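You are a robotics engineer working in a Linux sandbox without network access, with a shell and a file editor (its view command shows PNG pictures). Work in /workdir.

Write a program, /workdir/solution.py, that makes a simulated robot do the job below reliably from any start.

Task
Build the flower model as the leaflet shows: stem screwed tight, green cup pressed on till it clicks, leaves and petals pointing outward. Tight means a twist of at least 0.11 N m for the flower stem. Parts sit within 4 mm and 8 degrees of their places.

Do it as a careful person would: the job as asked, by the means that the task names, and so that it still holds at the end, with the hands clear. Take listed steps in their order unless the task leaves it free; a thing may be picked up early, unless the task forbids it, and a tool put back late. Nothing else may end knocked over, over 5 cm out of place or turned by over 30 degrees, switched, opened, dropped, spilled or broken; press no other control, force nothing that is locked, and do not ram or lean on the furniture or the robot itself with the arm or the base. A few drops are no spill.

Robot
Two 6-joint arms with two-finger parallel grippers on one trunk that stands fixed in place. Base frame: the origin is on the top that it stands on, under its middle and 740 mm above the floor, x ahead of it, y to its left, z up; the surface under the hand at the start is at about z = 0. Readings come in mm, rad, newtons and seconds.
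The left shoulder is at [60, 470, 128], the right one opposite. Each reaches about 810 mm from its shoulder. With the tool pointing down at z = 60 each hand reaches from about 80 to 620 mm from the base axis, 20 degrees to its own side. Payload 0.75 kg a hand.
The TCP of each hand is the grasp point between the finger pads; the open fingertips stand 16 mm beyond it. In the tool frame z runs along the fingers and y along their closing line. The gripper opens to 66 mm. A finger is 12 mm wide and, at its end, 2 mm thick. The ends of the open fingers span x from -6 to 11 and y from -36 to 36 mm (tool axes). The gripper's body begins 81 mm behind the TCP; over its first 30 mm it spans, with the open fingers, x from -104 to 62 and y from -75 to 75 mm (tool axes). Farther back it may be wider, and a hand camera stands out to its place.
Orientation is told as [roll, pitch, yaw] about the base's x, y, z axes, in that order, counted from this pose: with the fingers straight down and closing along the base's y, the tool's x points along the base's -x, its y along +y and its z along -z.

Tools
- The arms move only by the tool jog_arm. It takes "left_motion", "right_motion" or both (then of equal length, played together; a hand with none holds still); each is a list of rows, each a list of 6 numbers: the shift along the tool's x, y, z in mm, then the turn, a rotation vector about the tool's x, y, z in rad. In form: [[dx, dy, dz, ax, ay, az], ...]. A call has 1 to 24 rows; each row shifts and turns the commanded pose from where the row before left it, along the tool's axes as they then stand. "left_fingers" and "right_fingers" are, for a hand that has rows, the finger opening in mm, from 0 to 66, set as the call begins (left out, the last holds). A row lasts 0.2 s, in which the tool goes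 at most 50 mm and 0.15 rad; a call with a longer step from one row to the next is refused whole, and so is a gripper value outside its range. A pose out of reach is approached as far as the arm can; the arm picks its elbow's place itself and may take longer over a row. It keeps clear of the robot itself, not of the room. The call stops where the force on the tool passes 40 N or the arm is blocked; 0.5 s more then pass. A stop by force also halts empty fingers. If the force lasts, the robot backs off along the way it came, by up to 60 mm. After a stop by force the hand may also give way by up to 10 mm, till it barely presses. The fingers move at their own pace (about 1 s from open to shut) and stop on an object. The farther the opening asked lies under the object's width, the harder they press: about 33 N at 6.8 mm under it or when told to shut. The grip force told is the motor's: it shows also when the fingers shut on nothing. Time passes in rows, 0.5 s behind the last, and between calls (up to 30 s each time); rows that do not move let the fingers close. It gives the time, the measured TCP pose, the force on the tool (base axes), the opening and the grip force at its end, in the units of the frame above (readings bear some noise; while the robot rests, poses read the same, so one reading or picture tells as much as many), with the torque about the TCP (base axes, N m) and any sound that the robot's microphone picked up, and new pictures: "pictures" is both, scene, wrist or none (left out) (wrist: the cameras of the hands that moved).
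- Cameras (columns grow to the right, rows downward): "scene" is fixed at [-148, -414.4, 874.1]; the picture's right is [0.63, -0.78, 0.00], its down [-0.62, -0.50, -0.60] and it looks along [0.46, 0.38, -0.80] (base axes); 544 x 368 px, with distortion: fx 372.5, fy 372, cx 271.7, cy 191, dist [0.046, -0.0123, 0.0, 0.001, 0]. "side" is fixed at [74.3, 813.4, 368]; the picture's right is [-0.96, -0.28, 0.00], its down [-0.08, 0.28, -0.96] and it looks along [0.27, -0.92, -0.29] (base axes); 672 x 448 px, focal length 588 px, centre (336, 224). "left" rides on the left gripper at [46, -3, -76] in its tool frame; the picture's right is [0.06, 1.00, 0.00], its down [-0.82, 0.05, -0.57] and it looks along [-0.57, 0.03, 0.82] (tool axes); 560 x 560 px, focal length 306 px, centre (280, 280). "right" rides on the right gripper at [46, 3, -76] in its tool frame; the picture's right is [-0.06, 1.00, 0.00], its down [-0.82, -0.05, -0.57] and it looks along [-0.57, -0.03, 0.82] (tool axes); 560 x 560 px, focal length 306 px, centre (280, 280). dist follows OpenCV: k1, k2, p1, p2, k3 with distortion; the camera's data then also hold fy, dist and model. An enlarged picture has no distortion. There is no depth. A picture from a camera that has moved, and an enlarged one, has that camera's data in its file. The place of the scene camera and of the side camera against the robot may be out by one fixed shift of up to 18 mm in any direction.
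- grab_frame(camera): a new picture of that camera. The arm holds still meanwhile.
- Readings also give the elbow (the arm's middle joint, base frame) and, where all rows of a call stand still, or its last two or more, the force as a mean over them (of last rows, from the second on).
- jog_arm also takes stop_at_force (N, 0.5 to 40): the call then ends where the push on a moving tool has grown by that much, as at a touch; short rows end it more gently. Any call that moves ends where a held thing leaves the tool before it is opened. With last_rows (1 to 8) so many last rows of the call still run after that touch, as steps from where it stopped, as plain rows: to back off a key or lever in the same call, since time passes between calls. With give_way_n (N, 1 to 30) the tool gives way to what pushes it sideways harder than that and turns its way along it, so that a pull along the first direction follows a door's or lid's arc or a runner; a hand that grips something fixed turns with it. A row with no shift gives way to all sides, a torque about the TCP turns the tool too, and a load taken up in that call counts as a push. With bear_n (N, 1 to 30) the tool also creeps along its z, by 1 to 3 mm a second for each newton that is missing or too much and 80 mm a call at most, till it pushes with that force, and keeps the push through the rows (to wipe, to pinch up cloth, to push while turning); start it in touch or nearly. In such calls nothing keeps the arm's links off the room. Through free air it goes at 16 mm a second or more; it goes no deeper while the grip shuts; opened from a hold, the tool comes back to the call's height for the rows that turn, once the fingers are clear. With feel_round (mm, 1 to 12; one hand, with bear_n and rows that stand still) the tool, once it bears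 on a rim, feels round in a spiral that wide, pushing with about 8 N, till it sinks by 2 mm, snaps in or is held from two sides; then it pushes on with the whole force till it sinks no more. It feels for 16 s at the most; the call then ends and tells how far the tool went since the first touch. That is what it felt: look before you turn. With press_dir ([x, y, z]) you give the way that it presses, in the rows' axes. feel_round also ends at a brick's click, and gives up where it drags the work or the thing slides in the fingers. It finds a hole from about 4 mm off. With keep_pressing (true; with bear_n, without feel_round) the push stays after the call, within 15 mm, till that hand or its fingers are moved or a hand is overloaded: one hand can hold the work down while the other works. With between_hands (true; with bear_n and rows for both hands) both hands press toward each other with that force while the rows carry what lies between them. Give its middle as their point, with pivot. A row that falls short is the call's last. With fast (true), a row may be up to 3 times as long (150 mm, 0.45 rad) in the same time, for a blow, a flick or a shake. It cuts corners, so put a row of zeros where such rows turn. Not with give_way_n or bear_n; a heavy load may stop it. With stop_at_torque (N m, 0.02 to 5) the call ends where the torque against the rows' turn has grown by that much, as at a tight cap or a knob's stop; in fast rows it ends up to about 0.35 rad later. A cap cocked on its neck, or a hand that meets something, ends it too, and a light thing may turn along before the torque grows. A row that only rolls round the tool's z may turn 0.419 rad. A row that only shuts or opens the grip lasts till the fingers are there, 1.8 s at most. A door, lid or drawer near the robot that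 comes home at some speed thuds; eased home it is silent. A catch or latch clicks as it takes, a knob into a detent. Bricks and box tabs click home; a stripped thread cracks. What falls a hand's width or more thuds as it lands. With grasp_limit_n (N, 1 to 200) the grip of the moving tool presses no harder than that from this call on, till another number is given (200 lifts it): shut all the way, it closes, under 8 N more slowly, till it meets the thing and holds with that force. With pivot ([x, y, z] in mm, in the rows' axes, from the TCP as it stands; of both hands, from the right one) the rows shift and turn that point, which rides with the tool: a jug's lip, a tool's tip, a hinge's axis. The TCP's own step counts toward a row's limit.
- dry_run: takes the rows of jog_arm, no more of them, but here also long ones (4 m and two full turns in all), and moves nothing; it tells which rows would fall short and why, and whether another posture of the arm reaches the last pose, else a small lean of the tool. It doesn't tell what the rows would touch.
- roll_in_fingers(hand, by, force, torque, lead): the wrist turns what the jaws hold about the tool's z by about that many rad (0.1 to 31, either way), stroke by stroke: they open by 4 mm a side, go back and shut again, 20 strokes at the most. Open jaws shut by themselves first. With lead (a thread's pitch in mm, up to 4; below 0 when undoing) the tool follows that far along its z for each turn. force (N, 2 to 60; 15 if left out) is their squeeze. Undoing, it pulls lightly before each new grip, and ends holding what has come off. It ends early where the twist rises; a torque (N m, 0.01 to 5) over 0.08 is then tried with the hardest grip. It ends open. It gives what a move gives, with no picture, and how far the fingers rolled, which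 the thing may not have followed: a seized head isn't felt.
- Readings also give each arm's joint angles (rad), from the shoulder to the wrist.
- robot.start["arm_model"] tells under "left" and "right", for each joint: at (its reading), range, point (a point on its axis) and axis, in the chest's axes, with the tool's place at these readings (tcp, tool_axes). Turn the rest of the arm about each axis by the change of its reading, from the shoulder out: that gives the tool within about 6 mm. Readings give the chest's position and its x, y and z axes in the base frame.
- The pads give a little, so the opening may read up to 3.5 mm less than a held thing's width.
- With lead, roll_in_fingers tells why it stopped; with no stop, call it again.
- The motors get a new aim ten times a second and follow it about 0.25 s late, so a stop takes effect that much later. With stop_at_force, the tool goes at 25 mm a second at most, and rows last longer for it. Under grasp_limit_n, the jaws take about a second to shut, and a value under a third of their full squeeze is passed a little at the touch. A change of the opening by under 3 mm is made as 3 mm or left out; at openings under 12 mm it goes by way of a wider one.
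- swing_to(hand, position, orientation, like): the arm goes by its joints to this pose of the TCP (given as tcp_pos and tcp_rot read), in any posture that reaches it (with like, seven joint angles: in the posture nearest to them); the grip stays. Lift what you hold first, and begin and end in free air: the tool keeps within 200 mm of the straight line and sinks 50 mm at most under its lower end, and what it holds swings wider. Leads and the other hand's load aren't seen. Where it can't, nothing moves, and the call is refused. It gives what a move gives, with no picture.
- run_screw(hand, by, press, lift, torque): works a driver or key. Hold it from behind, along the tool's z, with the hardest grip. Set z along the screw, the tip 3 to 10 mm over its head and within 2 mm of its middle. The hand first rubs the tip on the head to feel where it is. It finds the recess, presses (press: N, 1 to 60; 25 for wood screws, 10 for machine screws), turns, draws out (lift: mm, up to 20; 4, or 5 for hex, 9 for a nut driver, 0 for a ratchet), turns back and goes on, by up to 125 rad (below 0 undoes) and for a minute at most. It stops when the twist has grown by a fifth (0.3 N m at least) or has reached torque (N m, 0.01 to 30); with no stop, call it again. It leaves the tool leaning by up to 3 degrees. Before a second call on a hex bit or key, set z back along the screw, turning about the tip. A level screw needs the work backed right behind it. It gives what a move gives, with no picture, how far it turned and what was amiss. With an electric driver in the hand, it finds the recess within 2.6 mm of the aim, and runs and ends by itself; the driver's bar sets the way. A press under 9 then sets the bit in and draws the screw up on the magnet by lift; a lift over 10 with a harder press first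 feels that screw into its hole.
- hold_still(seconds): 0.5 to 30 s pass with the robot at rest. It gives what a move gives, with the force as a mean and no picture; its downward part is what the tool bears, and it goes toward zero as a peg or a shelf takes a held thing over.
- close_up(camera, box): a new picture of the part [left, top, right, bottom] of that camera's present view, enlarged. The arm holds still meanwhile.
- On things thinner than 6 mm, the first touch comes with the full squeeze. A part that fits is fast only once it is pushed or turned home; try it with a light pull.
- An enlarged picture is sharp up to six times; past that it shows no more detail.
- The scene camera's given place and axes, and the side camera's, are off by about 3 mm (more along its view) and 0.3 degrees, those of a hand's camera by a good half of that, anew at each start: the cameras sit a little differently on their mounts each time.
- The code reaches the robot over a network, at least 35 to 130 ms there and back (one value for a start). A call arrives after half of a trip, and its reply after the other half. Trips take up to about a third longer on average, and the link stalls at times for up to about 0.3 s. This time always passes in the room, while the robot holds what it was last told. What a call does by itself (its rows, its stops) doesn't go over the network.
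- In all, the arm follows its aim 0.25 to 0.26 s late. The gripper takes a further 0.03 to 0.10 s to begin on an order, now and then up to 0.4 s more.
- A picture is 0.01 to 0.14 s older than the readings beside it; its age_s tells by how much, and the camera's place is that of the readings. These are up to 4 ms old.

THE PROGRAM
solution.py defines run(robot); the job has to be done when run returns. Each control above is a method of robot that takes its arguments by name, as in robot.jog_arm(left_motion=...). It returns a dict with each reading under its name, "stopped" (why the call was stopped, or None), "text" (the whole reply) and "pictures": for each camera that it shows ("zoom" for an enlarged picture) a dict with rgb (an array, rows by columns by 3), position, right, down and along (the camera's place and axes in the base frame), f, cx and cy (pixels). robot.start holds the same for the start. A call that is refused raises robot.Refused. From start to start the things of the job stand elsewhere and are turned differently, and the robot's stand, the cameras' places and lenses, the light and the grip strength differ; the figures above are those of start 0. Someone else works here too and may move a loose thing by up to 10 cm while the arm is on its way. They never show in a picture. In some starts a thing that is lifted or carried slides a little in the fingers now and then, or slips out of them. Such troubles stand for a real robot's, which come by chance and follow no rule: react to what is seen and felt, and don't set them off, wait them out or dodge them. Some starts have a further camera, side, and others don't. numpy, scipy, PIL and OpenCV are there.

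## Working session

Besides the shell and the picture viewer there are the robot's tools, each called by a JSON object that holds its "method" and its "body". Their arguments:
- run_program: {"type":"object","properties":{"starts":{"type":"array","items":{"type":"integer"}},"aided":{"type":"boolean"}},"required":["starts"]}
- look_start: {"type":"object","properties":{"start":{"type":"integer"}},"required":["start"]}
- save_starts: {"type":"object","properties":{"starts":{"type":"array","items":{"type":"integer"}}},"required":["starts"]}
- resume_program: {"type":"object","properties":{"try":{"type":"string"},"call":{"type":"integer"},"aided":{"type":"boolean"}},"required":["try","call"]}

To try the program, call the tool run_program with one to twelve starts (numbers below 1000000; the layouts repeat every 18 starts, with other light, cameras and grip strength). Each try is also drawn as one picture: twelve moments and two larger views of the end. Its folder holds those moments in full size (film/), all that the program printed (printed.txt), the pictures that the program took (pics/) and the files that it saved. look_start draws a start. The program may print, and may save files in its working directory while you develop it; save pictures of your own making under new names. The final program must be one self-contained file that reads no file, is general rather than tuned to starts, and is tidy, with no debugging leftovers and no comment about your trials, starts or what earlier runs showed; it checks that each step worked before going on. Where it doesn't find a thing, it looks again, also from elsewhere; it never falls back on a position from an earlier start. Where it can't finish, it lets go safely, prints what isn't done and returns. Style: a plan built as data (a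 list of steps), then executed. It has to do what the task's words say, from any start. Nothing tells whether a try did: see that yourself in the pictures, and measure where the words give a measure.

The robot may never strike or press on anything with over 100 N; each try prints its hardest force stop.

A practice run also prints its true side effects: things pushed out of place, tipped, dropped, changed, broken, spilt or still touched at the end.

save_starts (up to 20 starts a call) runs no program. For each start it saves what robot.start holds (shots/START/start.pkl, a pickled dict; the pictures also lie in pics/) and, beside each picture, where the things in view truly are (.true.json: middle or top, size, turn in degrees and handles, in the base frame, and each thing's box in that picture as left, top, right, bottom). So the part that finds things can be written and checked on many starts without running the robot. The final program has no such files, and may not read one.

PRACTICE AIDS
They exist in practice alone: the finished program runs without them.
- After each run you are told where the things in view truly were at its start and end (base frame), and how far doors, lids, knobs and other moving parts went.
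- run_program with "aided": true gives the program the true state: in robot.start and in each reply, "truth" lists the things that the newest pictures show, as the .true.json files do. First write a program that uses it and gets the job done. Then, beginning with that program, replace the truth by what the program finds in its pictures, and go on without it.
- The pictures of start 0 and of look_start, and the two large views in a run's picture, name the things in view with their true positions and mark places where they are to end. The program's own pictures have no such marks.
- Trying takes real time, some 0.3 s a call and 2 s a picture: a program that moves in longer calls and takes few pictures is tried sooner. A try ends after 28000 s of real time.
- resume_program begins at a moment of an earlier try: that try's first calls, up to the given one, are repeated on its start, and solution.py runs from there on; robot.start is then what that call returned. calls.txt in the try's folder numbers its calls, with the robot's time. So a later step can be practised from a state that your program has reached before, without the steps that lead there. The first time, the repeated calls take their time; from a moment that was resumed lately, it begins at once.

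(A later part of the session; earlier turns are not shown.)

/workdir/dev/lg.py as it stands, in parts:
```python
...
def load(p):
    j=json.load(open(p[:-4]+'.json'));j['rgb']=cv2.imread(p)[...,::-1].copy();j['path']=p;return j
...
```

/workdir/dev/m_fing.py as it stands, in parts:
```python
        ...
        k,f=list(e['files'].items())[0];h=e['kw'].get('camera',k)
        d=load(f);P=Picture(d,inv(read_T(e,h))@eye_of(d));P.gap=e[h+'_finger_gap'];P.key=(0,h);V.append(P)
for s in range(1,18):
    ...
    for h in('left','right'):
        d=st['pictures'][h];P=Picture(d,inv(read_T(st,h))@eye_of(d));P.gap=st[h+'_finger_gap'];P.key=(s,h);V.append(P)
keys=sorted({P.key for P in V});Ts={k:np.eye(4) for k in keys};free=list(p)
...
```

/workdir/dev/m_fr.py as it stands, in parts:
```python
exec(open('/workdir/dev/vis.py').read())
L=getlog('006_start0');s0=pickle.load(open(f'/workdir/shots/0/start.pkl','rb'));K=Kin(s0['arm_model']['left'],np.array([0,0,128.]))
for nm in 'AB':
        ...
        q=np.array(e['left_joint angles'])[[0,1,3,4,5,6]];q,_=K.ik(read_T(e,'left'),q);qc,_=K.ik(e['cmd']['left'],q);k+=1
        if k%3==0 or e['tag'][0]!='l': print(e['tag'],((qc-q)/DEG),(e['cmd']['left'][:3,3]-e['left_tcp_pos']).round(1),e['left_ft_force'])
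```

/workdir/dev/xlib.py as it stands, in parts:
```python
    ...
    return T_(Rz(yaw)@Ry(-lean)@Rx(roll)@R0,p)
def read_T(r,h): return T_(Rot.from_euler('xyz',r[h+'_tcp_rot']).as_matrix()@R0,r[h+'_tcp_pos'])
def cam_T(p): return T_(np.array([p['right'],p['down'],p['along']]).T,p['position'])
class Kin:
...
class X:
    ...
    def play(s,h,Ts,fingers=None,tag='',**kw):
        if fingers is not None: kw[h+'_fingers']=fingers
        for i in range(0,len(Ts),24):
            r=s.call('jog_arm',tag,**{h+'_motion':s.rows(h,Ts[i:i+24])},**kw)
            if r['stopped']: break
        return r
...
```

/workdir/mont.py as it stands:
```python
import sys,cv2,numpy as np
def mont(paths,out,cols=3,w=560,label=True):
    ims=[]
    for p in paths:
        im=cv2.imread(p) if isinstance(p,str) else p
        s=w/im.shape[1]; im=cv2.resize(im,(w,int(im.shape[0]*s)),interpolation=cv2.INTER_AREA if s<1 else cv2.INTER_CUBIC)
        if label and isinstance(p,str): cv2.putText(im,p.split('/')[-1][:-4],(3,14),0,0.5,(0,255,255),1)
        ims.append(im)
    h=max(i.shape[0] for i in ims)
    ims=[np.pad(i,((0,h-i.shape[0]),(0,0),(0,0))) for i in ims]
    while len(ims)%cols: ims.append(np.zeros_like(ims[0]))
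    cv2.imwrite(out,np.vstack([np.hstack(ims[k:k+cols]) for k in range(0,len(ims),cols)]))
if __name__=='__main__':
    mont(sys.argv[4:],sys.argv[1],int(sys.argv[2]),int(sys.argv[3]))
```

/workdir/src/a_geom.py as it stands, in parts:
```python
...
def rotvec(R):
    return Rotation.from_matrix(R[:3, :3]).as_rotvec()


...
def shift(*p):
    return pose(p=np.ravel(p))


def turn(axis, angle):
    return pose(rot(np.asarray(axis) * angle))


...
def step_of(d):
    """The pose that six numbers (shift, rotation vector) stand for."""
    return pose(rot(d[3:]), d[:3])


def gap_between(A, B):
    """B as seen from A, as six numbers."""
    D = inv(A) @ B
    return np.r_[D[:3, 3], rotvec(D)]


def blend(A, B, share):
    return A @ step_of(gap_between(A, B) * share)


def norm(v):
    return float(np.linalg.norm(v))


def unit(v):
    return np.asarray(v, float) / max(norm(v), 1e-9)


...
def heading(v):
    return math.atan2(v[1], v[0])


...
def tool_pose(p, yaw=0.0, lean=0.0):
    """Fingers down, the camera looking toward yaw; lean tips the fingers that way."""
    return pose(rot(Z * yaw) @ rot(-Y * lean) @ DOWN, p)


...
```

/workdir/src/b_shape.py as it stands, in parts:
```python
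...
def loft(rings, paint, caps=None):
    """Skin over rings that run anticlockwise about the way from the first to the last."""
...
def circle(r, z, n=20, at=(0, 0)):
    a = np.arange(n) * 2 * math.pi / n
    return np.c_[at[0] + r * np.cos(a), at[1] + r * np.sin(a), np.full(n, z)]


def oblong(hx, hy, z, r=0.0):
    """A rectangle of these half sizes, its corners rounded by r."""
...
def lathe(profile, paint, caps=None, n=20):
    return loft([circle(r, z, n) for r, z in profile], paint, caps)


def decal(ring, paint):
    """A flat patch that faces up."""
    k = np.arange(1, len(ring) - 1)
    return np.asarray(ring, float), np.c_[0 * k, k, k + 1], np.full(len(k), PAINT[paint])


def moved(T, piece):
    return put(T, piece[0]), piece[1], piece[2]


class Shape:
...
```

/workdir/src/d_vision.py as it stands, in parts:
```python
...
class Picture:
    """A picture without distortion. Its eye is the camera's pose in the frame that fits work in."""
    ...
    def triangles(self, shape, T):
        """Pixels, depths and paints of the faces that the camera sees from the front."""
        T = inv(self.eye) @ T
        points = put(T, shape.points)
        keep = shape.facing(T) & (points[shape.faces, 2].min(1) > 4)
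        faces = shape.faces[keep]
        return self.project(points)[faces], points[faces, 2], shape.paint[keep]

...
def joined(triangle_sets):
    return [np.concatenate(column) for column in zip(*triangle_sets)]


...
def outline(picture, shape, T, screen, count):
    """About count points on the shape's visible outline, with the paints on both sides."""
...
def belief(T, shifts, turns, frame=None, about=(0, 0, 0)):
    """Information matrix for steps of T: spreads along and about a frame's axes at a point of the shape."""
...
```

```bash
cd /workdir && cat > src/c_parts.py <<'E'


# ----------------------------------------------------------------------------
# The kit. A part's origin is where it sits on its seat; z is up, x is along a blade.
# ----------------------------------------------------------------------------
def slot_mark(T):
    return moved(T, decal(oblong(3.3, 7.3, 0.02), "hole"))


def base_shape():
    body = lathe([(66, -BASE_THICK), (66, -2), (65.4, -0.6), (64, 0)], "slate", n=48)
    stud = lathe([(3.9, 0), (3.9, 11), (3.1, 12)], "steel")
    label = moved(shift(47.6, 0, 0), decal(oblong(6.15, 26.3, 0.1), "label"))
    return Shape(body, stud, label, *map(slot_mark, LEAF_SEATS))


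def cup_shape():
    fifth = ((63.0, 0), (62.55, 18), (75.8, 34.3), (76.5, 36), (75.8, 37.7), (62.55, 54))
    rim = np.array([rot(Z * (72 * k + a) * DEG) @ X * r for k in range(5) for r, a in fifth])
    return Shape(loft([rim - 15 * Z, rim], "green side", ("green side", "green")),
                 lathe([(14, -CUP_FOOT), (14, -15)], "blank"),
                 lathe([(14, 0), (14, BOSS)], "blank", ("blank", "lime"), 24),
                 decal(circle(5.3, BOSS + 0.02), "hole"), *map(slot_mark, PETAL_SEATS),
                 *(moved(T, decal(circle(3.3, 0.02, 16), "hole")) for T in STAMEN_SEATS))


def bladed_shapes(stations, cupping, block_paint, blade_paint):
    """A block with a blade, with and without its tab. Stations are x, z and half width."""
    block = loft([oblong(4 + r, 7 + r, z, r) for r, z in ((0.5, 0.1), (1.5, 0.7), (2, 2), (2, 17), (1.5, 18.3),
                                                          (0.5, 18.9))], block_paint)
    across = np.linspace(-1, 1, 7)
    tops = [np.c_[np.full(7, x), w * across, z + cupping * (w * across) ** 2] for x, z, w in stations]
    blade = loft([np.vstack([top - 2.65 * Z, top[::-1]]) for top in tops], blade_paint)
    tab = loft([oblong(2.7, 6.65, z) for z in (-14, 0.5)], block_paint)
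    return Shape(block, blade, tab), Shape(block, blade)


def turned_shapes(profile, paints, pin):
    """A round part with and without its pin, which takes so many points of the profile."""
    return Shape(lathe(profile, paints)), Shape(lathe(profile[pin:], paints[pin:]))


def finger_shape(gap):
    pieces = []
    for side in (1, -1):
        rings = []
        for z, back, front, inner, outer in ((-62, -29.7, 23.2, 7.9, 39.5), (16, -1.4, 8.45, -0.05, 2.15)):
            low, high = sorted((side * (gap / 2 + inner), side * (gap / 2 + outer)))
            rings.append([[front, high, z], [back, high, z], [back, low, z], [front, low, z]])
        pieces.append(loft(rings, "finger", ("blank", "finger")))
        pieces.append(moved(shift(14, side * (gap / 2 + 42), 0),
                            loft([oblong(14, 30, z) for z in (-66, -47)], "blank")))
    return Shape(*pieces)


TRAY, BASE_THICK, STEM_SHOULDER, CUP_FOOT, BOSS = 8.0, 24.0, 105.0, 36.5, 14.5
LEAF_SEATS = [turn(Z, a * DEG) @ shift(40.4, 0, 0) for a in (70, -70)]
PETAL_SEATS = [turn(Z, 72 * k * DEG) @ shift(51, 0, 0) for k in range(5)]
STAMEN_SEATS = [turn(Z, (72 * k + 36) * DEG) @ shift(34, 0, 0) for k in range(5)]

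# bare: the shape without what a seat hides; depth: how far it sinks into or onto its seat;
# period: the turn about z after which it looks the same (0 for round things)
Kind = namedtuple("Kind", "name shape bare paint depth period")
BASE = Kind("base", *[base_shape()] * 2, "label", 0, 360 * DEG)
CUP = Kind("cup", *[cup_shape()] * 2, "green", 12, 72 * DEG)
STEM = Kind("stem", *turned_shapes([(13, 0), (13, 20), (9.4, 41), (9, STEM_SHOULDER), (5, STEM_SHOULDER + 0.01),
                                    (5, 116), (4, 117)], ["green"] * 6, 0), "green", 12, 0)
LEAF = Kind("leaf", *bladed_shapes(
    [(5.4, 13.2, 8.2), (12.5, 18.2, 10.4), (19.6, 23.0, 14.1), (27.6, 28.0, 18.4), (36.4, 33.2, 21.7),
     (45.3, 38.0, 22.3), (54.2, 42.2, 21.2), (63.1, 45.8, 18.8), (71.9, 49.0, 15.2), (80.8, 51.8, 10.3),
     (87.9, 53.8, 5.5), (94.1, 55.3, 0.8)], 0.0055, "green", "green"), "green", 14, 360 * DEG)
PETAL = Kind("petal", *bladed_shapes(
    [(5.5, 13.0, 7.8), (13.5, 16.7, 10.5), (21.6, 20.0, 15.0), (29.6, 23.1, 20.1), (37.6, 25.9, 24.9),
     (45.7, 28.4, 28.7), (53.7, 30.7, 30.8), (61.8, 32.9, 30.8), (68.2, 34.5, 28.9), (73.8, 35.8, 25.6),
     (78.7, 36.8, 21.0), (82.7, 37.6, 14.7), (85.1, 38.1, 7.8), (85.9, 38.3, 2.3)], 0.0075, "magenta", "pink"),
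    "pink", 14, 360 * DEG)
PISTIL = Kind("pistil", *turned_shapes(
    [(4, -14), (5, -13), (5, 0), (9, 0.01), (12.5, 5), (13, 14), (9, 23), (4, 29), (4, 48), (8, 52), (8, 61),
     (4, 64)], ["lime"] * 11, 3), "lime", 14, 0)
STAMEN = Kind("stamen", *turned_shapes(
    [(2, -11), (3, -10), (3, 0), (5.5, 0.01), (5.5, 2.5), (3, 2.51), (3, 36.3), (7, 40.9), (7, 55.3), (3.3, 59.7)],
    ["cream"] * 6 + ["yellow"] * 3, 3), "yellow", 11, 0)
E
cat > src/e_arm.py <<'E'


# ----------------------------------------------------------------------------
# Arms. Joints: waist, shoulder, elbow, forearm roll, wrist pitch, wrist roll.
# ----------------------------------------------------------------------------
LOWEST = np.array([-2.9, -1.5, 0.38, -2.6, 0.25, -2.9])
HIGHEST = np.array([2.9, 1.38, 2.8, 2.6, 2.15, 2.9])


def about_y(angle):
    c, s = math.cos(angle), math.sin(angle)
    return np.array([[c, 0, s], [0, 1, 0], [-s, 0, c]])


def about_z(angle):
    c, s = math.cos(angle), math.sin(angle)
    return np.array([[c, -s, 0], [s, c, 0], [0, 0, 1]])


def loads(q):
    """Rough gravity moments on shoulder, elbow and wrist."""
    return np.array([math.sin(q[1]) + 0.83 * math.sin(q[1] + q[2]), math.sin(q[1] + q[2]),
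                     math.sin(q[1] + q[2] + q[4])])


def lags(q):
    """How far each joint's command has to lead it when it moves down, and when it moves up."""
    shoulder, _, wrist = loads(q)
    return (np.array([-0.18, -1.38 * shoulder, -0.78, -0.21, -0.32 - 0.25 * wrist, -0.22]) * DEG,
            np.array([0.18, 0.35 - 0.52 * shoulder, 0.11, 0.21, 0.16 - 0.25 * wrist, 0.22]) * DEG)


class Arm:
    """Poses are those of the true tool. errors holds what has been learnt about the readings."""

    def __init__(self, robot, side):
        self.robot, self.side = robot, side
        model = robot.start["arm_model"][side]
        points = np.array(model["point"])
        self.shoulder = points[1] + robot.start["chest position"]
        self.links = norm(points[3] - points[1]), norm(points[5] - points[3]), norm(model["tcp"] - points[5])
        self.errors = np.zeros(9)
        self.read(robot.start)
        self.aim = self.q + np.mean(lags(self.q), axis=0)
        eye = robot.start["pictures"][side]
        self.mount = inv(self.frames(self.q)[2]) @ eye_of(eye)
        self.gains, self.held = np.ones(3), None

    def read(self, reply):
        R = Rotation.from_euler("xyz", reply[self.side + "_tcp_rot"]).as_matrix() @ DOWN
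        self.q = self.joints(pose(R, reply[self.side + "_tcp_pos"]))
        self.gap, self.reply = reply[self.side + "_finger_gap"], reply

    def frames(self, q):
        """Elbow, wrist and tool for these joint angles."""
        waist = about_z(q[0])
        forearm = waist @ about_y(q[1] + q[2])
        elbow = self.shoulder + self.links[0] * (waist @ about_y(q[1]))[:, 2]
        wrist = elbow + self.links[1] * forearm[:, 2]
        R = forearm @ about_z(q[3]) @ about_y(q[4]) @ about_z(q[5])
        return elbow, wrist, pose(R, wrist + self.links[2] * R[:, 2])

    def joints(self, T):
        upper, fore, hand = self.links
        wrist = T[:3, 3] - hand * T[:3, 2] - self.shoulder
        out, span = math.hypot(*wrist[:2]), norm(wrist)
        bend = math.acos(max(-1, min(1, (span ** 2 - upper ** 2 - fore ** 2) / (2 * upper * fore))))
        lift = math.atan2(out, wrist[2]) - math.atan2(fore * math.sin(bend), upper + fore * math.cos(bend))
        R = (about_z(heading(wrist)) @ about_y(lift + bend)).T @ T[:3, :3]
        return np.array([heading(wrist), lift, bend, math.atan2(R[1, 2], R[0, 2]),
                         math.acos(max(-1, min(1, R[2, 2]))), math.atan2(R[2, 1], -R[2, 0])])

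    def deviation(self, q, errors):
        off = errors[:6].copy()
        off[[1, 2, 4]] += errors[6:] * loads(q)
        return off

    def tool(self, q, errors=None):
        return self.frames(q + self.deviation(q, self.errors if errors is None else errors))[2]

    @property
    def pose(self):
        return self.tool(self.q)

    @property
    def eye(self):
        return self.pose @ self.mount

    def solve(self, T):
        """The readings at which the tool truly is at T."""
        q = self.joints(T)
        return q - self.deviation(q - self.deviation(q, self.errors), self.errors)

    def room(self, q):
        """How far (rad) these joint angles keep from their limits."""
        return min(np.min(q - LOWEST), np.min(HIGHEST - q))

    def call(self, control, **arguments):
        reply = getattr(self.robot, control)(**arguments)
        self.read(reply)
        return reply

    def rows(self, aims):
        rows, last = [], self.aim
        for aim in aims:
            gap = gap_between(self.frames(last)[2], self.frames(aim)[2])
            pieces = int(max(norm(gap[:3]) / 46, norm(gap[3:]) / 0.14)) + 1
            steps = np.linspace(last, aim, pieces + 1)
            rows += [(b, gap_between(self.frames(a)[2], self.frames(b)[2]).tolist()) for a, b in zip(steps, steps[1:])]
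            last = aim
        return rows

    def jog(self, rows, fingers=None, **options):
        if fingers is not None:
            options[self.side + "_fingers"] = float(np.clip(fingers, 0, 66))
        return self.call("jog_arm", **{self.side + "_motion": rows}, **options)

    def follow(self, path, fingers=None, free=True, **options):
        """Go through these readings, leading each joint by its lag. Tells whether nothing stopped the arm."""
        start, anchor, aim, way, aims = self.q, self.q, self.aim, np.zeros(6), []
        for q in path:
            moving = np.abs(q - anchor) > 0.05 * DEG
            way, anchor = np.where(moving, np.sign(q - anchor), way), np.where(moving, q, anchor)
            down, up = lags(q)
            aim = np.where(way == 0, aim, anchor + np.where(way > 0, up, down))
            aims.append(aim)
        rows = self.rows(aims)
        for k in range(0, len(rows), 24):
            reply = self.jog([row for _, row in rows[k:k + 24]], fingers, **options)
            self.aim, fingers = rows[k:k + 24][-1][0], None
            if reply["stopped"]:
                self.aim = self.q
                return False
        if free:
            down, up = lags(self.q)
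            likely = np.where(way == 0, np.clip(self.aim, self.q + down, self.q + up),
                              self.q + np.where(way > 0, up, down))
            self.aim = self.aim + 0.7 * (likely - self.aim)
        return True

    def line(self, A, B, step=20.0):
        gap = gap_between(A, B)
        count = int(max(norm(gap[:3]), 330 * norm(gap[3:])) / step) + 1
        return [self.solve(blend(A, B, k / count)) for k in range(1, count + 1)]

    def move(self, T, step=20.0, **options):
        return self.follow(self.line(self.pose, T, step), **options)

    def settle(self, T, within=1.0, tries=3):
        for _ in range(tries):
            gap = gap_between(self.pose, T)
            if norm(gap[:3]) < within and norm(gap[3:]) < within * 0.8 * DEG:
                break
            self.move(T)

    def fingers(self, gap, **options):
        return self.jog([[0] * 6], gap, **options)

    def picture(self, data):
        screens = [(finger_shape(self.gap), self.pose)]
        return Picture(data, self.eye, self.gains, screens)

    def look(self, points=None, margin=12.0):
        """A picture by the hand's camera; enlarged round these points, if any are given."""
        if points is None:
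            return self.picture(self.robot.grab_frame(camera=self.side)["pictures"][self.side])
        lens = self.robot.start["pictures"][self.side]
        size = lens["rgb"].shape[0]
        local = put(inv(self.eye), np.reshape(points, (-1, 3)))
        depth = np.maximum(local[:, 2:], 20)
        uv = np.clip([lens["cx"], lens["cy"]] + lens["f"] * local[:, :2] / depth, 0, size)
        side = int(np.clip(np.ptp(uv, axis=0).max() + 2 * margin * lens["f"] / np.median(depth), size / 6, size))
        left, top = np.clip((uv.min(0) + uv.max(0) - side) / 2, 0, size - side).astype(int).tolist()
        reply = self.robot.close_up(camera=self.side, box=[left, top, left + side, top + side])
        return self.picture(reply["pictures"]["zoom"])

    def learn_mount(self):
        """Find where the camera sits against the fingers."""
        picture, T = self.look(), self.pose
        picture.screens = []
        found = fit([picture], finger_shape(self.gap), T, 5, belief(T, 1.8, 0.15 * DEG, about=self.mount[:3, 3]))
        if found.score > 0.3:
            self.mount = inv(found.pose) @ self.eye
        return found


def eye_of(data):
    U, _, V = np.linalg.svd(np.array([data["right"], data["down"], data["along"]]).T)
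    return pose(U @ V, data["position"])


class Bearings:
    """A Kalman filter over both arms' reading errors and the poses of the base and the cup."""

    def __init__(self, arms):
        self.arms, self.marks = arms, {}
        self.spread = np.diag(np.r_[np.tile([1.2] * 6 + [0.5] * 3, 2) * DEG, np.ones(12)] ** 2)

    def block(self, kind):
        return slice(18, 24) if kind is BASE else slice(24, 30)

    def loosen(self, thing, shifts, turns):
        """The thing may have moved by about this much."""
        k = self.block(thing.kind)
        self.spread[k, k] += np.diag(np.r_[shifts, turns] ** 2)

    def mark(self, thing, shifts, turns):
        k = self.block(thing.kind)
        self.marks[thing.kind.name] = thing
        self.spread[k], self.spread[:, k] = 0, 0
        self.loosen(thing, shifts, turns)

    def sight(self, arm, thing, found):
        seen = inv(arm.eye) @ found.pose
        H, first = np.zeros((6, 30)), 9 * self.arms.index(arm)
        H[:, self.block(thing.kind)] = np.eye(6)
        for k, nudge in enumerate(np.eye(9) * 1e-4):
            H[:, first + k] = -gap_between(found.pose, arm.tool(arm.q, arm.errors + nudge) @ arm.mount @ seen) / 1e-4
        noise = (np.linalg.inv(found.information)
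                 + np.linalg.inv(belief(found.pose, 0.35, 0.12 * DEG, about=(inv(seen))[:3, 3])))
        miss = gap_between(thing.pose, found.pose)
        weight = np.linalg.inv(H @ self.spread @ H.T + noise)
        gain = self.spread @ H.T @ weight
        change = gain @ miss
        self.spread = self.spread - gain @ H @ self.spread
        self.spread = (self.spread + self.spread.T) / 2
        for k, each in enumerate(self.arms):
            each.errors = each.errors + change[9 * k:9 * k + 9]
        for mark in self.marks.values():
            mark.pose = mark.pose @ step_of(change[self.block(mark.kind)])
        return miss @ weight @ miss
E
cat > dev/env.py <<'E'
"""development harness: loads src, wraps the robot with a log, saves overlays"""
import sys,glob,pickle,os,time,json
for _f in sorted(glob.glob('/workdir/src/[a-z]_*.py')): exec(compile(open(_f).read(),_f,'exec'))
np.set_printoptions(precision=2,suppress=True,linewidth=170)
class Logged:
    def __init__(s,robot,start=None):
        s.r=robot;s.start=start or robot.start;s.n=0;s.Refused=robot.Refused;s.f=open('calls.log','w')
    def __getattr__(s,name):
        def f(**kw):
            r=getattr(s.r,name)(**kw);s.n+=1
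            short={k:(len(v) if 'motion' in k else v) for k,v in kw.items()}
            extra=[l for l in r['text'].split('\n') if not l.startswith(('left_','right_','chest','time','left joints','right joints'))]
            h='left' if 'left_motion' in kw or kw.get('hand')=='left' else 'right'
            s.f.write(f"{s.n} t={r.get('time')} {name} {short} "+(f"pos {r[h+'_tcp_pos']} F {r[h+'_ft_force']} M {r[h+'_moment']} gap {r[h+'_finger_gap']} {r[h+'_grasp_force']}" if h+'_tcp_pos' in r else '')+(f" | {' | '.join(extra)}" if name not in('close_up','grab_frame') else '')+'\n');s.f.flush()
            return r
        return f
def overlay(p,items,name=None,scale=1):
    im=cv2.resize(np.clip(p.rgb,0,255).astype(np.uint8)[...,::-1].copy(),None,fx=scale,fy=scale,interpolation=cv2.INTER_CUBIC)
    for it in items:
        sh,T=it[:2]
        scr=joined([p.triangles(*o) for o in p.screens]) if p.screens else None
        l=outline(p,sh,T,scr,150)
        if l is None: continue
        for u in l.uv: cv2.circle(im,tuple(((u*scale-0.5)*16).astype(int)),10,it[2] if len(it)>2 else (255,255,0),-1,cv2.LINE_AA,4)
    if name: cv2.imwrite(name,im)
    return im
def show(T): return f'{T[:3,3].round(1)} {(rotvec(T)/DEG).round(1)}'
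E
cat > dev/exp.py <<'E'
exec(open('/workdir/dev/env.py').read())
class Thing:
    def __init__(s,kind,T): s.kind,s.pose=kind,T
def travel(arm,T,z=200,**kw):
    A=arm.pose;up=lambda P:shift(0,0,max(0,z-P[2,3]))@P
    path=arm.line(A,up(A),40);qa,qb=path[-1],arm.solve(up(T))
    assert arm.room(qb)>-0.1 and arm.room(arm.solve(T))>0,(qb,arm.solve(T))
    path+=[qb]+arm.line(up(T),T,25)
    return arm.follow(path,**kw)
def viewpose(arm,p,dist,yaw,lean=0,pix=(0,-0.42)):
    T=tool_pose([0,0,0],yaw,lean);C=T@arm.mount
    T[:3,3]=np.array(p)-C[:3,:3]@unit([*pix,1])*dist-C[:3,3];return T
def multi(P,S,T0,yaws=(0,),reach=10,good=0.6,spread=12,pr=None):
    best=None
    for dx in((0,0),(1,0),(-1,0),(0,1),(0,-1),(1,1),(-1,1),(1,-1),(-1,-1)):
        for a in yaws:
            T=shift(dx[0]*spread,dx[1]*spread,0)@T0@turn(Z,a*DEG)
            r=fit([P],S,T,reach,pr(T) if pr else belief(T,15,0.08,about=S.middle))
            if best is None or r.score*min(r.seen,100)>best.score*min(best.seen,100): best=r
            if best.score>good: return best
    return best
def bearing(arm,p): return heading(np.asarray(p)-arm.shoulder)
def observe(R,arm,B,th,tag='',others=(),reach=6,bare=False):
    S=th.kind.bare if bare else th.kind.shape
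    P=arm.look(put(th.pose,S.points),15);P.screens+=list(others)
    f=multi(P,S,th.pose,reach=reach,good=0.45 if th.kind is BASE else 0.6)
    overlay(P,[(S,f.pose)],f'o{R.n:03d}.png')
    m=''
    if B and f.score>0.35: m='chi %.1f'%B.sight(arm,th,f)
    elif f.score>0.35: th.pose=f.pose
    print(R.n,tag,th.kind.name,'%.2f'%f.score,f.seen,show(f.pose),m)
    return f,P
def save(name,R,*objs):
    for o in objs:
        if isinstance(o,Arm): o.robot=None
    import copyreg
    things=[o for o in objs if isinstance(o,Thing)]
    for t in things: t.kind=t.kind.name
    pickle.dump((R.n,R.start,[(type(o).__name__,{k:v for k,v in o.__dict__.items() if k not in('arms','marks')}) for o in objs]),open(f'/workdir/dev/st_{name}.pkl','wb'))
    for t in things: t.kind=globals()[t.kind.upper()]
    for o in objs:
        if isinstance(o,Arm): o.robot=R
    print('saved',name,'at call',R.n)
def restore(name,robot):
    n,start,L=pickle.load(open(f'/workdir/dev/st_{name}.pkl','rb'));R=Logged(robot,start);R.n=n;out=[]
    for c,d in L:
        o=object.__new__(globals()[c]);o.__dict__.update(d);out.append(o)
        if c=='Arm': o.robot=R
        if c=='Thing': o.kind=globals()[o.kind.upper()]
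    for o in out:
        if isinstance(o,Bearings): o.arms=out[:2];o.marks={t.kind.name:t for t in out if isinstance(t,Thing) and t.kind in(BASE,CUP)}
    return (R,*out)
E
cat > solution.py <<'E'
exec(open('/workdir/dev/exp.py').read())
def run(robot):
    R=Logged(robot);L,Rt=arms=[Arm(R,'left'),Arm(R,'right')];B=Bearings(arms)
    for a in arms: m=a.mount.copy();f=a.learn_mount();print('mount',f.score,show(inv(m)@a.mount),a.mount[:3,3])
    base=Thing(BASE,shift(338,-11,32)@turn(Z,-3*DEG));cup=Thing(CUP,shift(407.4,-195,44.5))
    for t in(base,cup): B.mark(t,(10,10,0.3),np.array([0.1,0.1,5])*DEG)
    for a,views in((L,[(base,0,15),(base,90,0),(base,-90,0),(base,170,-20),(base,0,-5)]),(Rt,[(cup,0,0),(cup,100,10),(cup,-100,10),(base,0,15),(base,-90,0),(base,90,0),(base,-165,-20)])):
        for th,yaw,lean in views:
            T=viewpose(a,th.pose[:3,3],230,bearing(a,th.pose[:3,3])+yaw*DEG,lean*DEG)
            travel(a,T,190);print('   err',gap_between(T,a.pose)*np.r_[1,1,1,57,57,57])
            observe(R,a,B,th)
        print(a.errors/DEG)
        travel(a,tool_pose([280,330 if a is L else -330,230]))
    print(show(base.pose),show(cup.pose))
    save('cal',R,L,Rt,B,base,cup)
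    # base by its stud
    a=L;p=base.pose[:3,3];yaw=bearing(a,p)
    G=tool_pose(p+[0,0,3],yaw)@shift(-3.5,0,-16)
    travel(a,shift(0,0,50)@G,150,fingers=30);f,_=observe(R,a,None,base);p=base.pose[:3,3]
    G=tool_pose(p+[0,0,3],yaw)@shift(-3.5,0,-16)
    a.move(shift(0,0,15)@G);a.move(G,5);a.settle(G);print('err',gap_between(G,a.pose));a.fingers(0);a.call('hold_still',seconds=1);a.look()
    a.move(shift(0,0,15)@G,4);a.call('hold_still',seconds=1);a.look();print('lifted',gap_between(G,a.pose))
    H=shift(-60,20,0)@G@turn(Z,50*DEG)
    a.move(shift(0,0,15)@H,8);a.look();a.move(H,3);a.fingers(30);a.move(shift(0,0,80)@H);a.look()
E
```

```text
(no output)
```

{"method": "run_program", "body": {"starts": [0]}}

```text
start 0: the program crashed; ended at 3 s after 4 calls; force stops 0; side effects: none; picture: runs/008_start0/film.png
truly, at the start (base frame, mm): flower model base middle [338.0, -11.0, 26.0], turned 87.0 degrees; model petal middle [213.0, 347.0, 5.0], turned 25.0 degrees; model petal middle [345.0, 284.0, 35.0], turned -90.0 degrees; model petal middle [430.0, 284.0, 35.0], turned -90.0 degrees; model petal middle [300.0, 164.0, 35.0], turned -90.0 degrees; model petal middle [390.0, 164.0, 35.0], turned -90.0 degrees; model leaf middle [460.0, -340.0, 41.0], turned -90.0 degrees; model leaf middle [341.0, -431.0, 3.0], turned -166.0 degrees; model stamen middle [253.0, -195.0, 44.0], turned -90.0 degrees; model stamen middle [253.0, -237.0, 44.0], turned -90.0 degrees; model stamen middle [253.0, -279.0, 44.0], turned -90.0 degrees; model stamen middle [253.0, -321.0, 44.0], turned -90.0 degrees; model stamen middle [253.0, -363.0, 44.0], turned -90.0 degrees; model pistil middle [278.0, -137.0, 47.0], turned 37.0 degrees; flower stem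 middle [305.0, -230.0, 67.0], turned -90.0 degrees; sepal cup middle [400.0, -195.0, 34.0], turned -90.0 degrees
truly, at the end (base frame, mm): flower model base middle [338.0, -11.0, 26.0], turned 87.0 degrees; model petal middle [213.0, 347.0, 5.0], turned 25.0 degrees; model petal middle [345.0, 284.0, 35.0], turned -90.0 degrees; model petal middle [430.0, 284.0, 35.0], turned -90.0 degrees; model petal middle [300.0, 164.0, 35.0], turned -90.0 degrees; model petal middle [390.0, 164.0, 35.0], turned -90.0 degrees; model leaf middle [460.0, -340.0, 41.0], turned -90.0 degrees; model leaf middle [341.0, -431.0, 3.0], turned -166.0 degrees; model stamen middle [253.0, -195.0, 44.0], turned -90.0 degrees; model stamen middle [253.0, -237.0, 44.0], turned -90.0 degrees; model stamen middle [253.0, -279.0, 44.0], turned -90.0 degrees; model stamen middle [253.0, -321.0, 44.0], turned -90.0 degrees; model stamen middle [253.0, -363.0, 44.0], turned -90.0 degrees; model pistil middle [278.0, -137.0, 47.0], turned 37.0 degrees; flower stem middle [305.0, -230.0, 67.0], turned -90.0 degrees; sepal cup middle [400.0, -195.0, 34.0], turned -90.0 degrees
mount 0.9518278287561425 [-1.2 -0.6  1.1] [0.  0.  0.1] [ 46.36  -4.01 -74.21]
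mount 0.9611444474018216 [ 1.6 -0.8  2.5] [0. 0. 0.] [ 46.08   4.26 -73.59]
   err [1.56 0.15 6.26 0.15 0.79 0.12]
4  base 0.75 320 [341.3 -11.2  29.3] [ 0.8 -1.2 -4. ] chi 1.5
Traceback (most recent call last):
  File "solution.py", line 10, in run
    travel(a,T,190);print('   err',gap_between(T,a.pose)*np.r_[1,1,1,57,57,57])
    ~~~~~~^^^^^^^^^
  File "<string>", line 7, in travel
AssertionError: (array([-1.06,  1.14,  0.  ,  0.02,  2.01, -1.57]), array([-1.06,  1.15,  0.  ,  0.02,  2.  , -1.57]))
```

```bash
cd /workdir && python - <<'E'
s=open('solution.py').read()
s=s.replace("""            T=viewpose(a,th.pose[:3,3],230,bearing(a,th.pose[:3,3])+yaw*DEG,lean*DEG)
""","""            for k in range(0,40,4):
                T=viewpose(a,th.pose[:3,3],220,bearing(a,th.pose[:3,3])+yaw*DEG,lean*DEG);T=shift(-unit((th.pose[:3,3]-a.shoulder)*[1,1,0])*k*2)@T
                if a.room(a.solve(T))>0.03: break
            else: continue
""").replace("travel(a,T,190)","travel(a,T,160)")
open('solution.py','w').write(s)
s=open('dev/exp.py').read()
s=s.replace("assert arm.room(qb)>-0.1 and arm.room(arm.solve(T))>0","assert arm.room(qb)>-0.35 and arm.room(arm.solve(T))>-0.2")
open('dev/exp.py','w').write(s)
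E
```

```text
(no output)
```

{"method": "run_program", "body": {"starts": [0]}}

```text
start 0: the program crashed; ended at 13 s after 10 calls; force stops 0; side effects: none; picture: runs/009_start0/film.png
truly, at the start (base frame, mm): flower model base middle [338.0, -11.0, 26.0], turned 87.0 degrees; model petal middle [213.0, 347.0, 5.0], turned 25.0 degrees; model petal middle [345.0, 284.0, 35.0], turned -90.0 degrees; model petal middle [430.0, 284.0, 35.0], turned -90.0 degrees; model petal middle [300.0, 164.0, 35.0], turned -90.0 degrees; model petal middle [390.0, 164.0, 35.0], turned -90.0 degrees; model leaf middle [460.0, -340.0, 41.0], turned -90.0 degrees; model leaf middle [341.0, -431.0, 3.0], turned -166.0 degrees; model stamen middle [253.0, -195.0, 44.0], turned -90.0 degrees; model stamen middle [253.0, -237.0, 44.0], turned -90.0 degrees; model stamen middle [253.0, -279.0, 44.0], turned -90.0 degrees; model stamen middle [253.0, -321.0, 44.0], turned -90.0 degrees; model stamen middle [253.0, -363.0, 44.0], turned -90.0 degrees; model pistil middle [278.0, -137.0, 47.0], turned 37.0 degrees; flower stem middle [305.0, -230.0, 67.0], turned -90.0 degrees; sepal cup middle [400.0, -195.0, 34.0], turned -90.0 degrees
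truly, at the end (base frame, mm): flower model base middle [338.0, -11.0, 26.0], turned 87.0 degrees; model petal middle [213.0, 347.0, 5.0], turned 25.0 degrees; model petal middle [345.0, 284.0, 35.0], turned -90.0 degrees; model petal middle [430.0, 284.0, 35.0], turned -90.0 degrees; model petal middle [300.0, 164.0, 35.0], turned -90.0 degrees; model petal middle [390.0, 164.0, 35.0], turned -90.0 degrees; model leaf middle [460.0, -340.0, 41.0], turned -90.0 degrees; model leaf middle [341.0, -431.0, 3.0], turned -166.0 degrees; model stamen middle [253.0, -195.0, 44.0], turned -90.0 degrees; model stamen middle [253.0, -237.0, 44.0], turned -90.0 degrees; model stamen middle [253.0, -279.0, 44.0], turned -90.0 degrees; model stamen middle [253.0, -321.0, 44.0], turned -90.0 degrees; model stamen middle [253.0, -363.0, 44.0], turned -90.0 degrees; model pistil middle [278.0, -137.0, 47.0], turned 37.0 degrees; flower stem middle [305.0, -230.0, 67.0], turned -90.0 degrees; sepal cup middle [400.0, -195.0, 34.0], turned -90.0 degrees
mount 0.9517659035626015 [-1.2 -0.6  1.1] [0.  0.  0.1] [ 46.36  -4.01 -74.21]
mount 0.9588383620782664 [ 1.6 -0.8  2.5] [0. 0. 0.] [ 46.07   4.27 -73.6 ]
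   err [ 1.02 -0.42  3.41  0.1   0.62 -0.27]
4  base 0.75 319 [341.2 -10.9  29. ] [ 0.9 -1.2 -4.1] chi 1.5
   err [-0.27  0.17  0.54  0.15 -0.11  0.05]
6  base 0.72 320 [337.1 -12.6  32.4] [-0.3 -0.  -3.3] chi 0.6
   err [-0.26  0.36  1.3  -0.25 -0.21  0.24]
9  base 0.78 320 [335.5 -13.1  31.8] [-0.1 -0.3 -3.4] chi 4.0
Traceback (most recent call last):
  File "solution.py", line 13, in run
    travel(a,T,160);print('   err',gap_between(T,a.pose)*np.r_[1,1,1,57,57,57])
    ~~~~~~^^^^^^^^^
  File "<string>", line 9, in travel
  File "/workdir/src/e_arm.py", line 129, in follow
    reply = self.jog([row for _, row in rows[k:k + 24]], fingers, **options)
  File "/workdir/src/e_arm.py", line 116, in jog
    return self.call("jog_arm", **{self.side + "_motion": rows}, **options)
           ~~~~~~~~~^^^^^^^^^^^^^^^^^^^^^^^^^^^^^^^^^^^^^^^^^^^^^^^^^^^^^^^
  File "/workdir/src/e_arm.py", line 99, in call
    reply = getattr(self.robot, control)(**arguments)
  File "<string>", line 10, in f
Refused: row 2 steps farther than a row can; nothing moved
```

```bash
cd /workdir && python - <<'E'
s=open('src/e_arm.py').read()
a=s.index("    def rows(self, aims):");b=s.index("    def jog(")
s=s[:a]+'''    def rows(self, aims):
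        """Pairs of a joint command and the row that leads to it."""
        rows = []
        for last, aim in zip([self.aim] + aims, aims):
            pieces, excess = 1, 2
            while excess > 1:
                steps = np.linspace(last, aim, pieces + 1)
                tools = [self.frames(q)[2] for q in steps]
                gaps = [gap_between(A, B) for A, B in zip(tools, tools[1:])]
                excess = max(np.abs(aim - last).max() / pieces / 0.2,
                             *(max(norm(gap[:3]) / 48, norm(gap[3:]) / 0.145) for gap in gaps))
                pieces = math.ceil(pieces * excess)
            rows += zip(steps[1:], (gap.tolist() for gap in gaps))
        return rows

'''+s[b:]
open('src/e_arm.py','w').write(s)
E
```

```text
(no output)
```

{"method": "run_program", "body": {"starts": [0]}}

```text
start 0: the program ran to its end; ended at 92 s after 48 calls; force stops 0; side effects: none; picture: runs/010_start0/film.png
truly, at the start (base frame, mm): flower model base middle [338.0, -11.0, 26.0], turned 87.0 degrees; model petal middle [213.0, 347.0, 5.0], turned 25.0 degrees; model petal middle [345.0, 284.0, 35.0], turned -90.0 degrees; model petal middle [430.0, 284.0, 35.0], turned -90.0 degrees; model petal middle [300.0, 164.0, 35.0], turned -90.0 degrees; model petal middle [390.0, 164.0, 35.0], turned -90.0 degrees; model leaf middle [460.0, -340.0, 41.0], turned -90.0 degrees; model leaf middle [341.0, -431.0, 3.0], turned -166.0 degrees; model stamen middle [253.0, -195.0, 44.0], turned -90.0 degrees; model stamen middle [253.0, -237.0, 44.0], turned -90.0 degrees; model stamen middle [253.0, -279.0, 44.0], turned -90.0 degrees; model stamen middle [253.0, -321.0, 44.0], turned -90.0 degrees; model stamen middle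 [253.0, -363.0, 44.0], turned -90.0 degrees; model pistil middle [278.0, -137.0, 47.0], turned 37.0 degrees; flower stem middle [305.0, -230.0, 67.0], turned -90.0 degrees; sepal cup middle [400.0, -195.0, 34.0], turned -90.0 degrees
truly, at the end (base frame, mm): flower model base middle [284.0, 11.0, 26.0], turned 87.0 degrees; model petal middle [213.0, 347.0, 5.0], turned 25.0 degrees; model petal middle [344.0, 284.0, 35.0], turned -90.0 degrees; model petal middle [429.0, 284.0, 35.0], turned -90.0 degrees; model petal middle [299.0, 164.0, 35.0], turned -90.0 degrees; model petal middle [389.0, 164.0, 35.0], turned -90.0 degrees; model leaf middle [460.0, -340.0, 41.0], turned -90.0 degrees; model leaf middle [341.0, -431.0, 3.0], turned -166.0 degrees; model stamen middle [253.0, -195.0, 44.0], turned -90.0 degrees; model stamen middle [253.0, -237.0, 44.0], turned -90.0 degrees; model stamen middle [253.0, -279.0, 44.0], turned -90.0 degrees; model stamen middle [253.0, -321.0, 44.0], turned -90.0 degrees; model stamen middle [253.0, -363.0, 44.0], turned -90.0 degrees; model pistil middle [278.0, -137.0, 47.0], turned 37.0 degrees; flower stem middle [305.0, -230.0, 67.0], turned -90.0 degrees; sepal cup middle [399.0, -195.0, 34.0], turned -90.0 degrees
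mount 0.9518278287561425 [-1.2 -0.6  1.1] [0.  0.  0.1] [ 46.36  -4.01 -74.21]
mount 0.9588383620782664 [ 1.6 -0.8  2.5] [0. 0. 0.] [ 46.07   4.27 -73.6 ]
   err [ 1.13 -0.69  4.11  0.13  0.5  -0.16]
4  base 0.74 319 [341.1 -11.   29. ] [ 0.9 -1.2 -4.1] chi 1.5
   err [-0.48 -0.44 -0.6   0.07 -0.03  0.19]
6  base 0.72 320 [337.2 -12.8  32.4] [-0.4 -0.1 -3.4] chi 0.6
   err [-0.64 -0.58  0.98 -0.26  0.23  0.23]
8  base 0.78 320 [335.5 -13.1  31.8] [-0.1 -0.3 -3.4] chi 3.9
   err [-0.42 -0.3   0.58 -0.14 -0.3   0.05]
11  base 0.51 255 [334.  -10.7  35.2] [ 1.6  1.7 -3.3] chi 33.9
   err [-0.64 -0.85 -1.28 -0.23 -0.2  -0.3 ]
13  base 0.90 320 [332.7 -15.2  32.2] [-0.3  0.  -3.8] chi 1.3
[-0.19  0.19  0.15 -1.23  0.25 -0.54 -0.37 -0.02 -0.58]
   err [-0.23  2.2   1.75  0.    0.11 -0.38]
16  cup 0.99 320 [ 403.1 -195.1   44.3] [ 0.7  1.5 -4.3] chi 2.5
   err [ 1.91  0.88 -0.05 -0.09  0.03  0.05]
18  cup 0.96 315 [ 409.5 -195.5   44.9] [-0.2  0.5 -3.6] chi 3.3
   err [-0.74 -0.97  0.2   0.2  -0.08  0.12]
21  cup 0.94 312 [ 410.6 -196.7   43.9] [ 0.1 -0.2 -2.5] chi 4.8
   err [-1.28  0.75  0.73 -0.08  0.09 -0.06]
23  base 0.57 320 [338.4 -11.   32.7] [-1.   0.7 -3.9] chi 9.9
   err [-2.97 -0.03 -0.61 -0.13 -0.09  0.4 ]
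25  base 0.75 320 [337.8 -11.   31.2] [ 0.1  0.1 -3.5] chi 1.4
   err [-1.59 -0.13 -0.02 -0.22 -0.22 -0.09]
27  base 0.75 320 [336.9 -10.1  32. ] [-0.1 -0.8 -3.4] chi 5.5
   err [ 0.39  1.11  2.18 -0.04  0.03  0.16]
30  base 0.73 320 [336.7 -10.9  30.5] [ 0.6  0.5 -3.2] chi 7.8
[ 0.9  -0.27  0.34 -1.58 -0.96 -2.64 -0.08  0.13 -0.42]
[337.6 -11.   31.9] [ 0.   0.  -3.2] [ 407.  -194.9   44.7] [ 0.  -0.  -0.7]
saved cal at call 31
33  base 0.91 246 [338.5 -10.8  33.2] [ 0.1  0.1 -3.2] 
err [-0.05 -0.81  0.09  0.   -0.    0.  ]
lifted [ 3.37 -0.43 -7.62  0.    0.02 -0.  ]
```

```bash
cd /workdir && tail -17 runs/010_start0/calls.log; ls runs/010_start0/pics | tail -12; rm -f v/*.png; P=runs/010_start0; python mont.py v/a.png 3 500 $P/o011.png $P/o033.png $(ls $P/pics/*left.png | tail -4)
```

```text
32 t=69.8 jog_arm {'left_motion': 12, 'left_fingers': 30.0} pos [336.2, -16.7, 97.3] F [9.8, -18.6, 0.9] M [0.07, 0.15, -0.02] gap 30.0 0.0 | 
33 t=None close_up {'camera': 'left', 'box': [112, 0, 469, 357]} 
34 t=71.0 jog_arm {'left_motion': 2} pos [342.1, -14.5, 64.7] F [0.9, -1.2, 2.7] M [0.2, -0.03, -0.02] gap 30.0 0.1 | 
35 t=72.3 jog_arm {'left_motion': 4} pos [340.0, -15.3, 48.7] F [1.3, -1.8, 2.5] M [0.15, 0.11, 0.02] gap 30.0 0.2 | 
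36 t=73.5 jog_arm {'left_motion': 1, 'left_fingers': 0.0} pos [340.8, -14.6, 47.1] F [2.9, -5.5, 6.6] M [0.27, 0.2, 0.05] gap 7.3 32.6 | 
37 t=75.1 hold_still {'seconds': 1} pos [276.9, -331.5, 231.2] F [3.9, 3.3, 0.9] M [0.11, -0.08, 0.02] gap 65.9 0.1 | 
38 t=None grab_frame {'camera': 'left'} 
39 t=76.8 jog_arm {'left_motion': 5} pos [338.7, -12.0, 56.1] F [-6.2, 9.9, -16.5] M [-0.16, -0.24, -0.06] gap 7.3 33.2 | 
40 t=78.4 hold_still {'seconds': 1} pos [276.6, -331.9, 230.9] F [3.2, 2.1, 0.6] M [0.11, -0.05, -0.02] gap 65.9 0.0 | 
41 t=None grab_frame {'camera': 'left'} 
42 t=83.8 jog_arm {'left_motion': 24} pos [318.1, 6.5, 47.8] F [18.5, -27.0, -11.1] M [0.11, 0.13, 0.08] gap 7.3 32.8 | 
43 t=87.0 jog_arm {'left_motion': 13} pos [300.0, 14.5, 48.4] F [18.1, -25.3, -11.0] M [0.16, 0.18, 0.04] gap 7.3 33.2 | 
44 t=None grab_frame {'camera': 'left'} 
45 t=89.3 jog_arm {'left_motion': 8} pos [284.2, 8.3, 48.4] F [12.4, -15.9, -11.6] M [0.24, -0.03, 0.0] gap 7.3 32.9 | 
46 t=90.3 jog_arm {'left_motion': 1, 'left_fingers': 30.0} pos [266.9, -2.5, 64.1] F [2.2, -7.5, -2.3] M [0.14, -0.01, -0.04] gap 30.2 0.0 | 
47 t=91.8 jog_arm {'left_motion': 4} pos [267.6, -1.7, 147.4] F [-0.1, -1.0, -4.3] M [-0.21, -0.03, 0.0] gap 30.2 0.0 | 
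48 t=None grab_frame {'camera': 'left'} 
039_zoom.json
039_zoom.png
043_zoom.json
043_zoom.png
049_left.json
049_left.png
053_left.json
053_left.png
057_left.json
057_left.png
062_left.json
062_left.png
```

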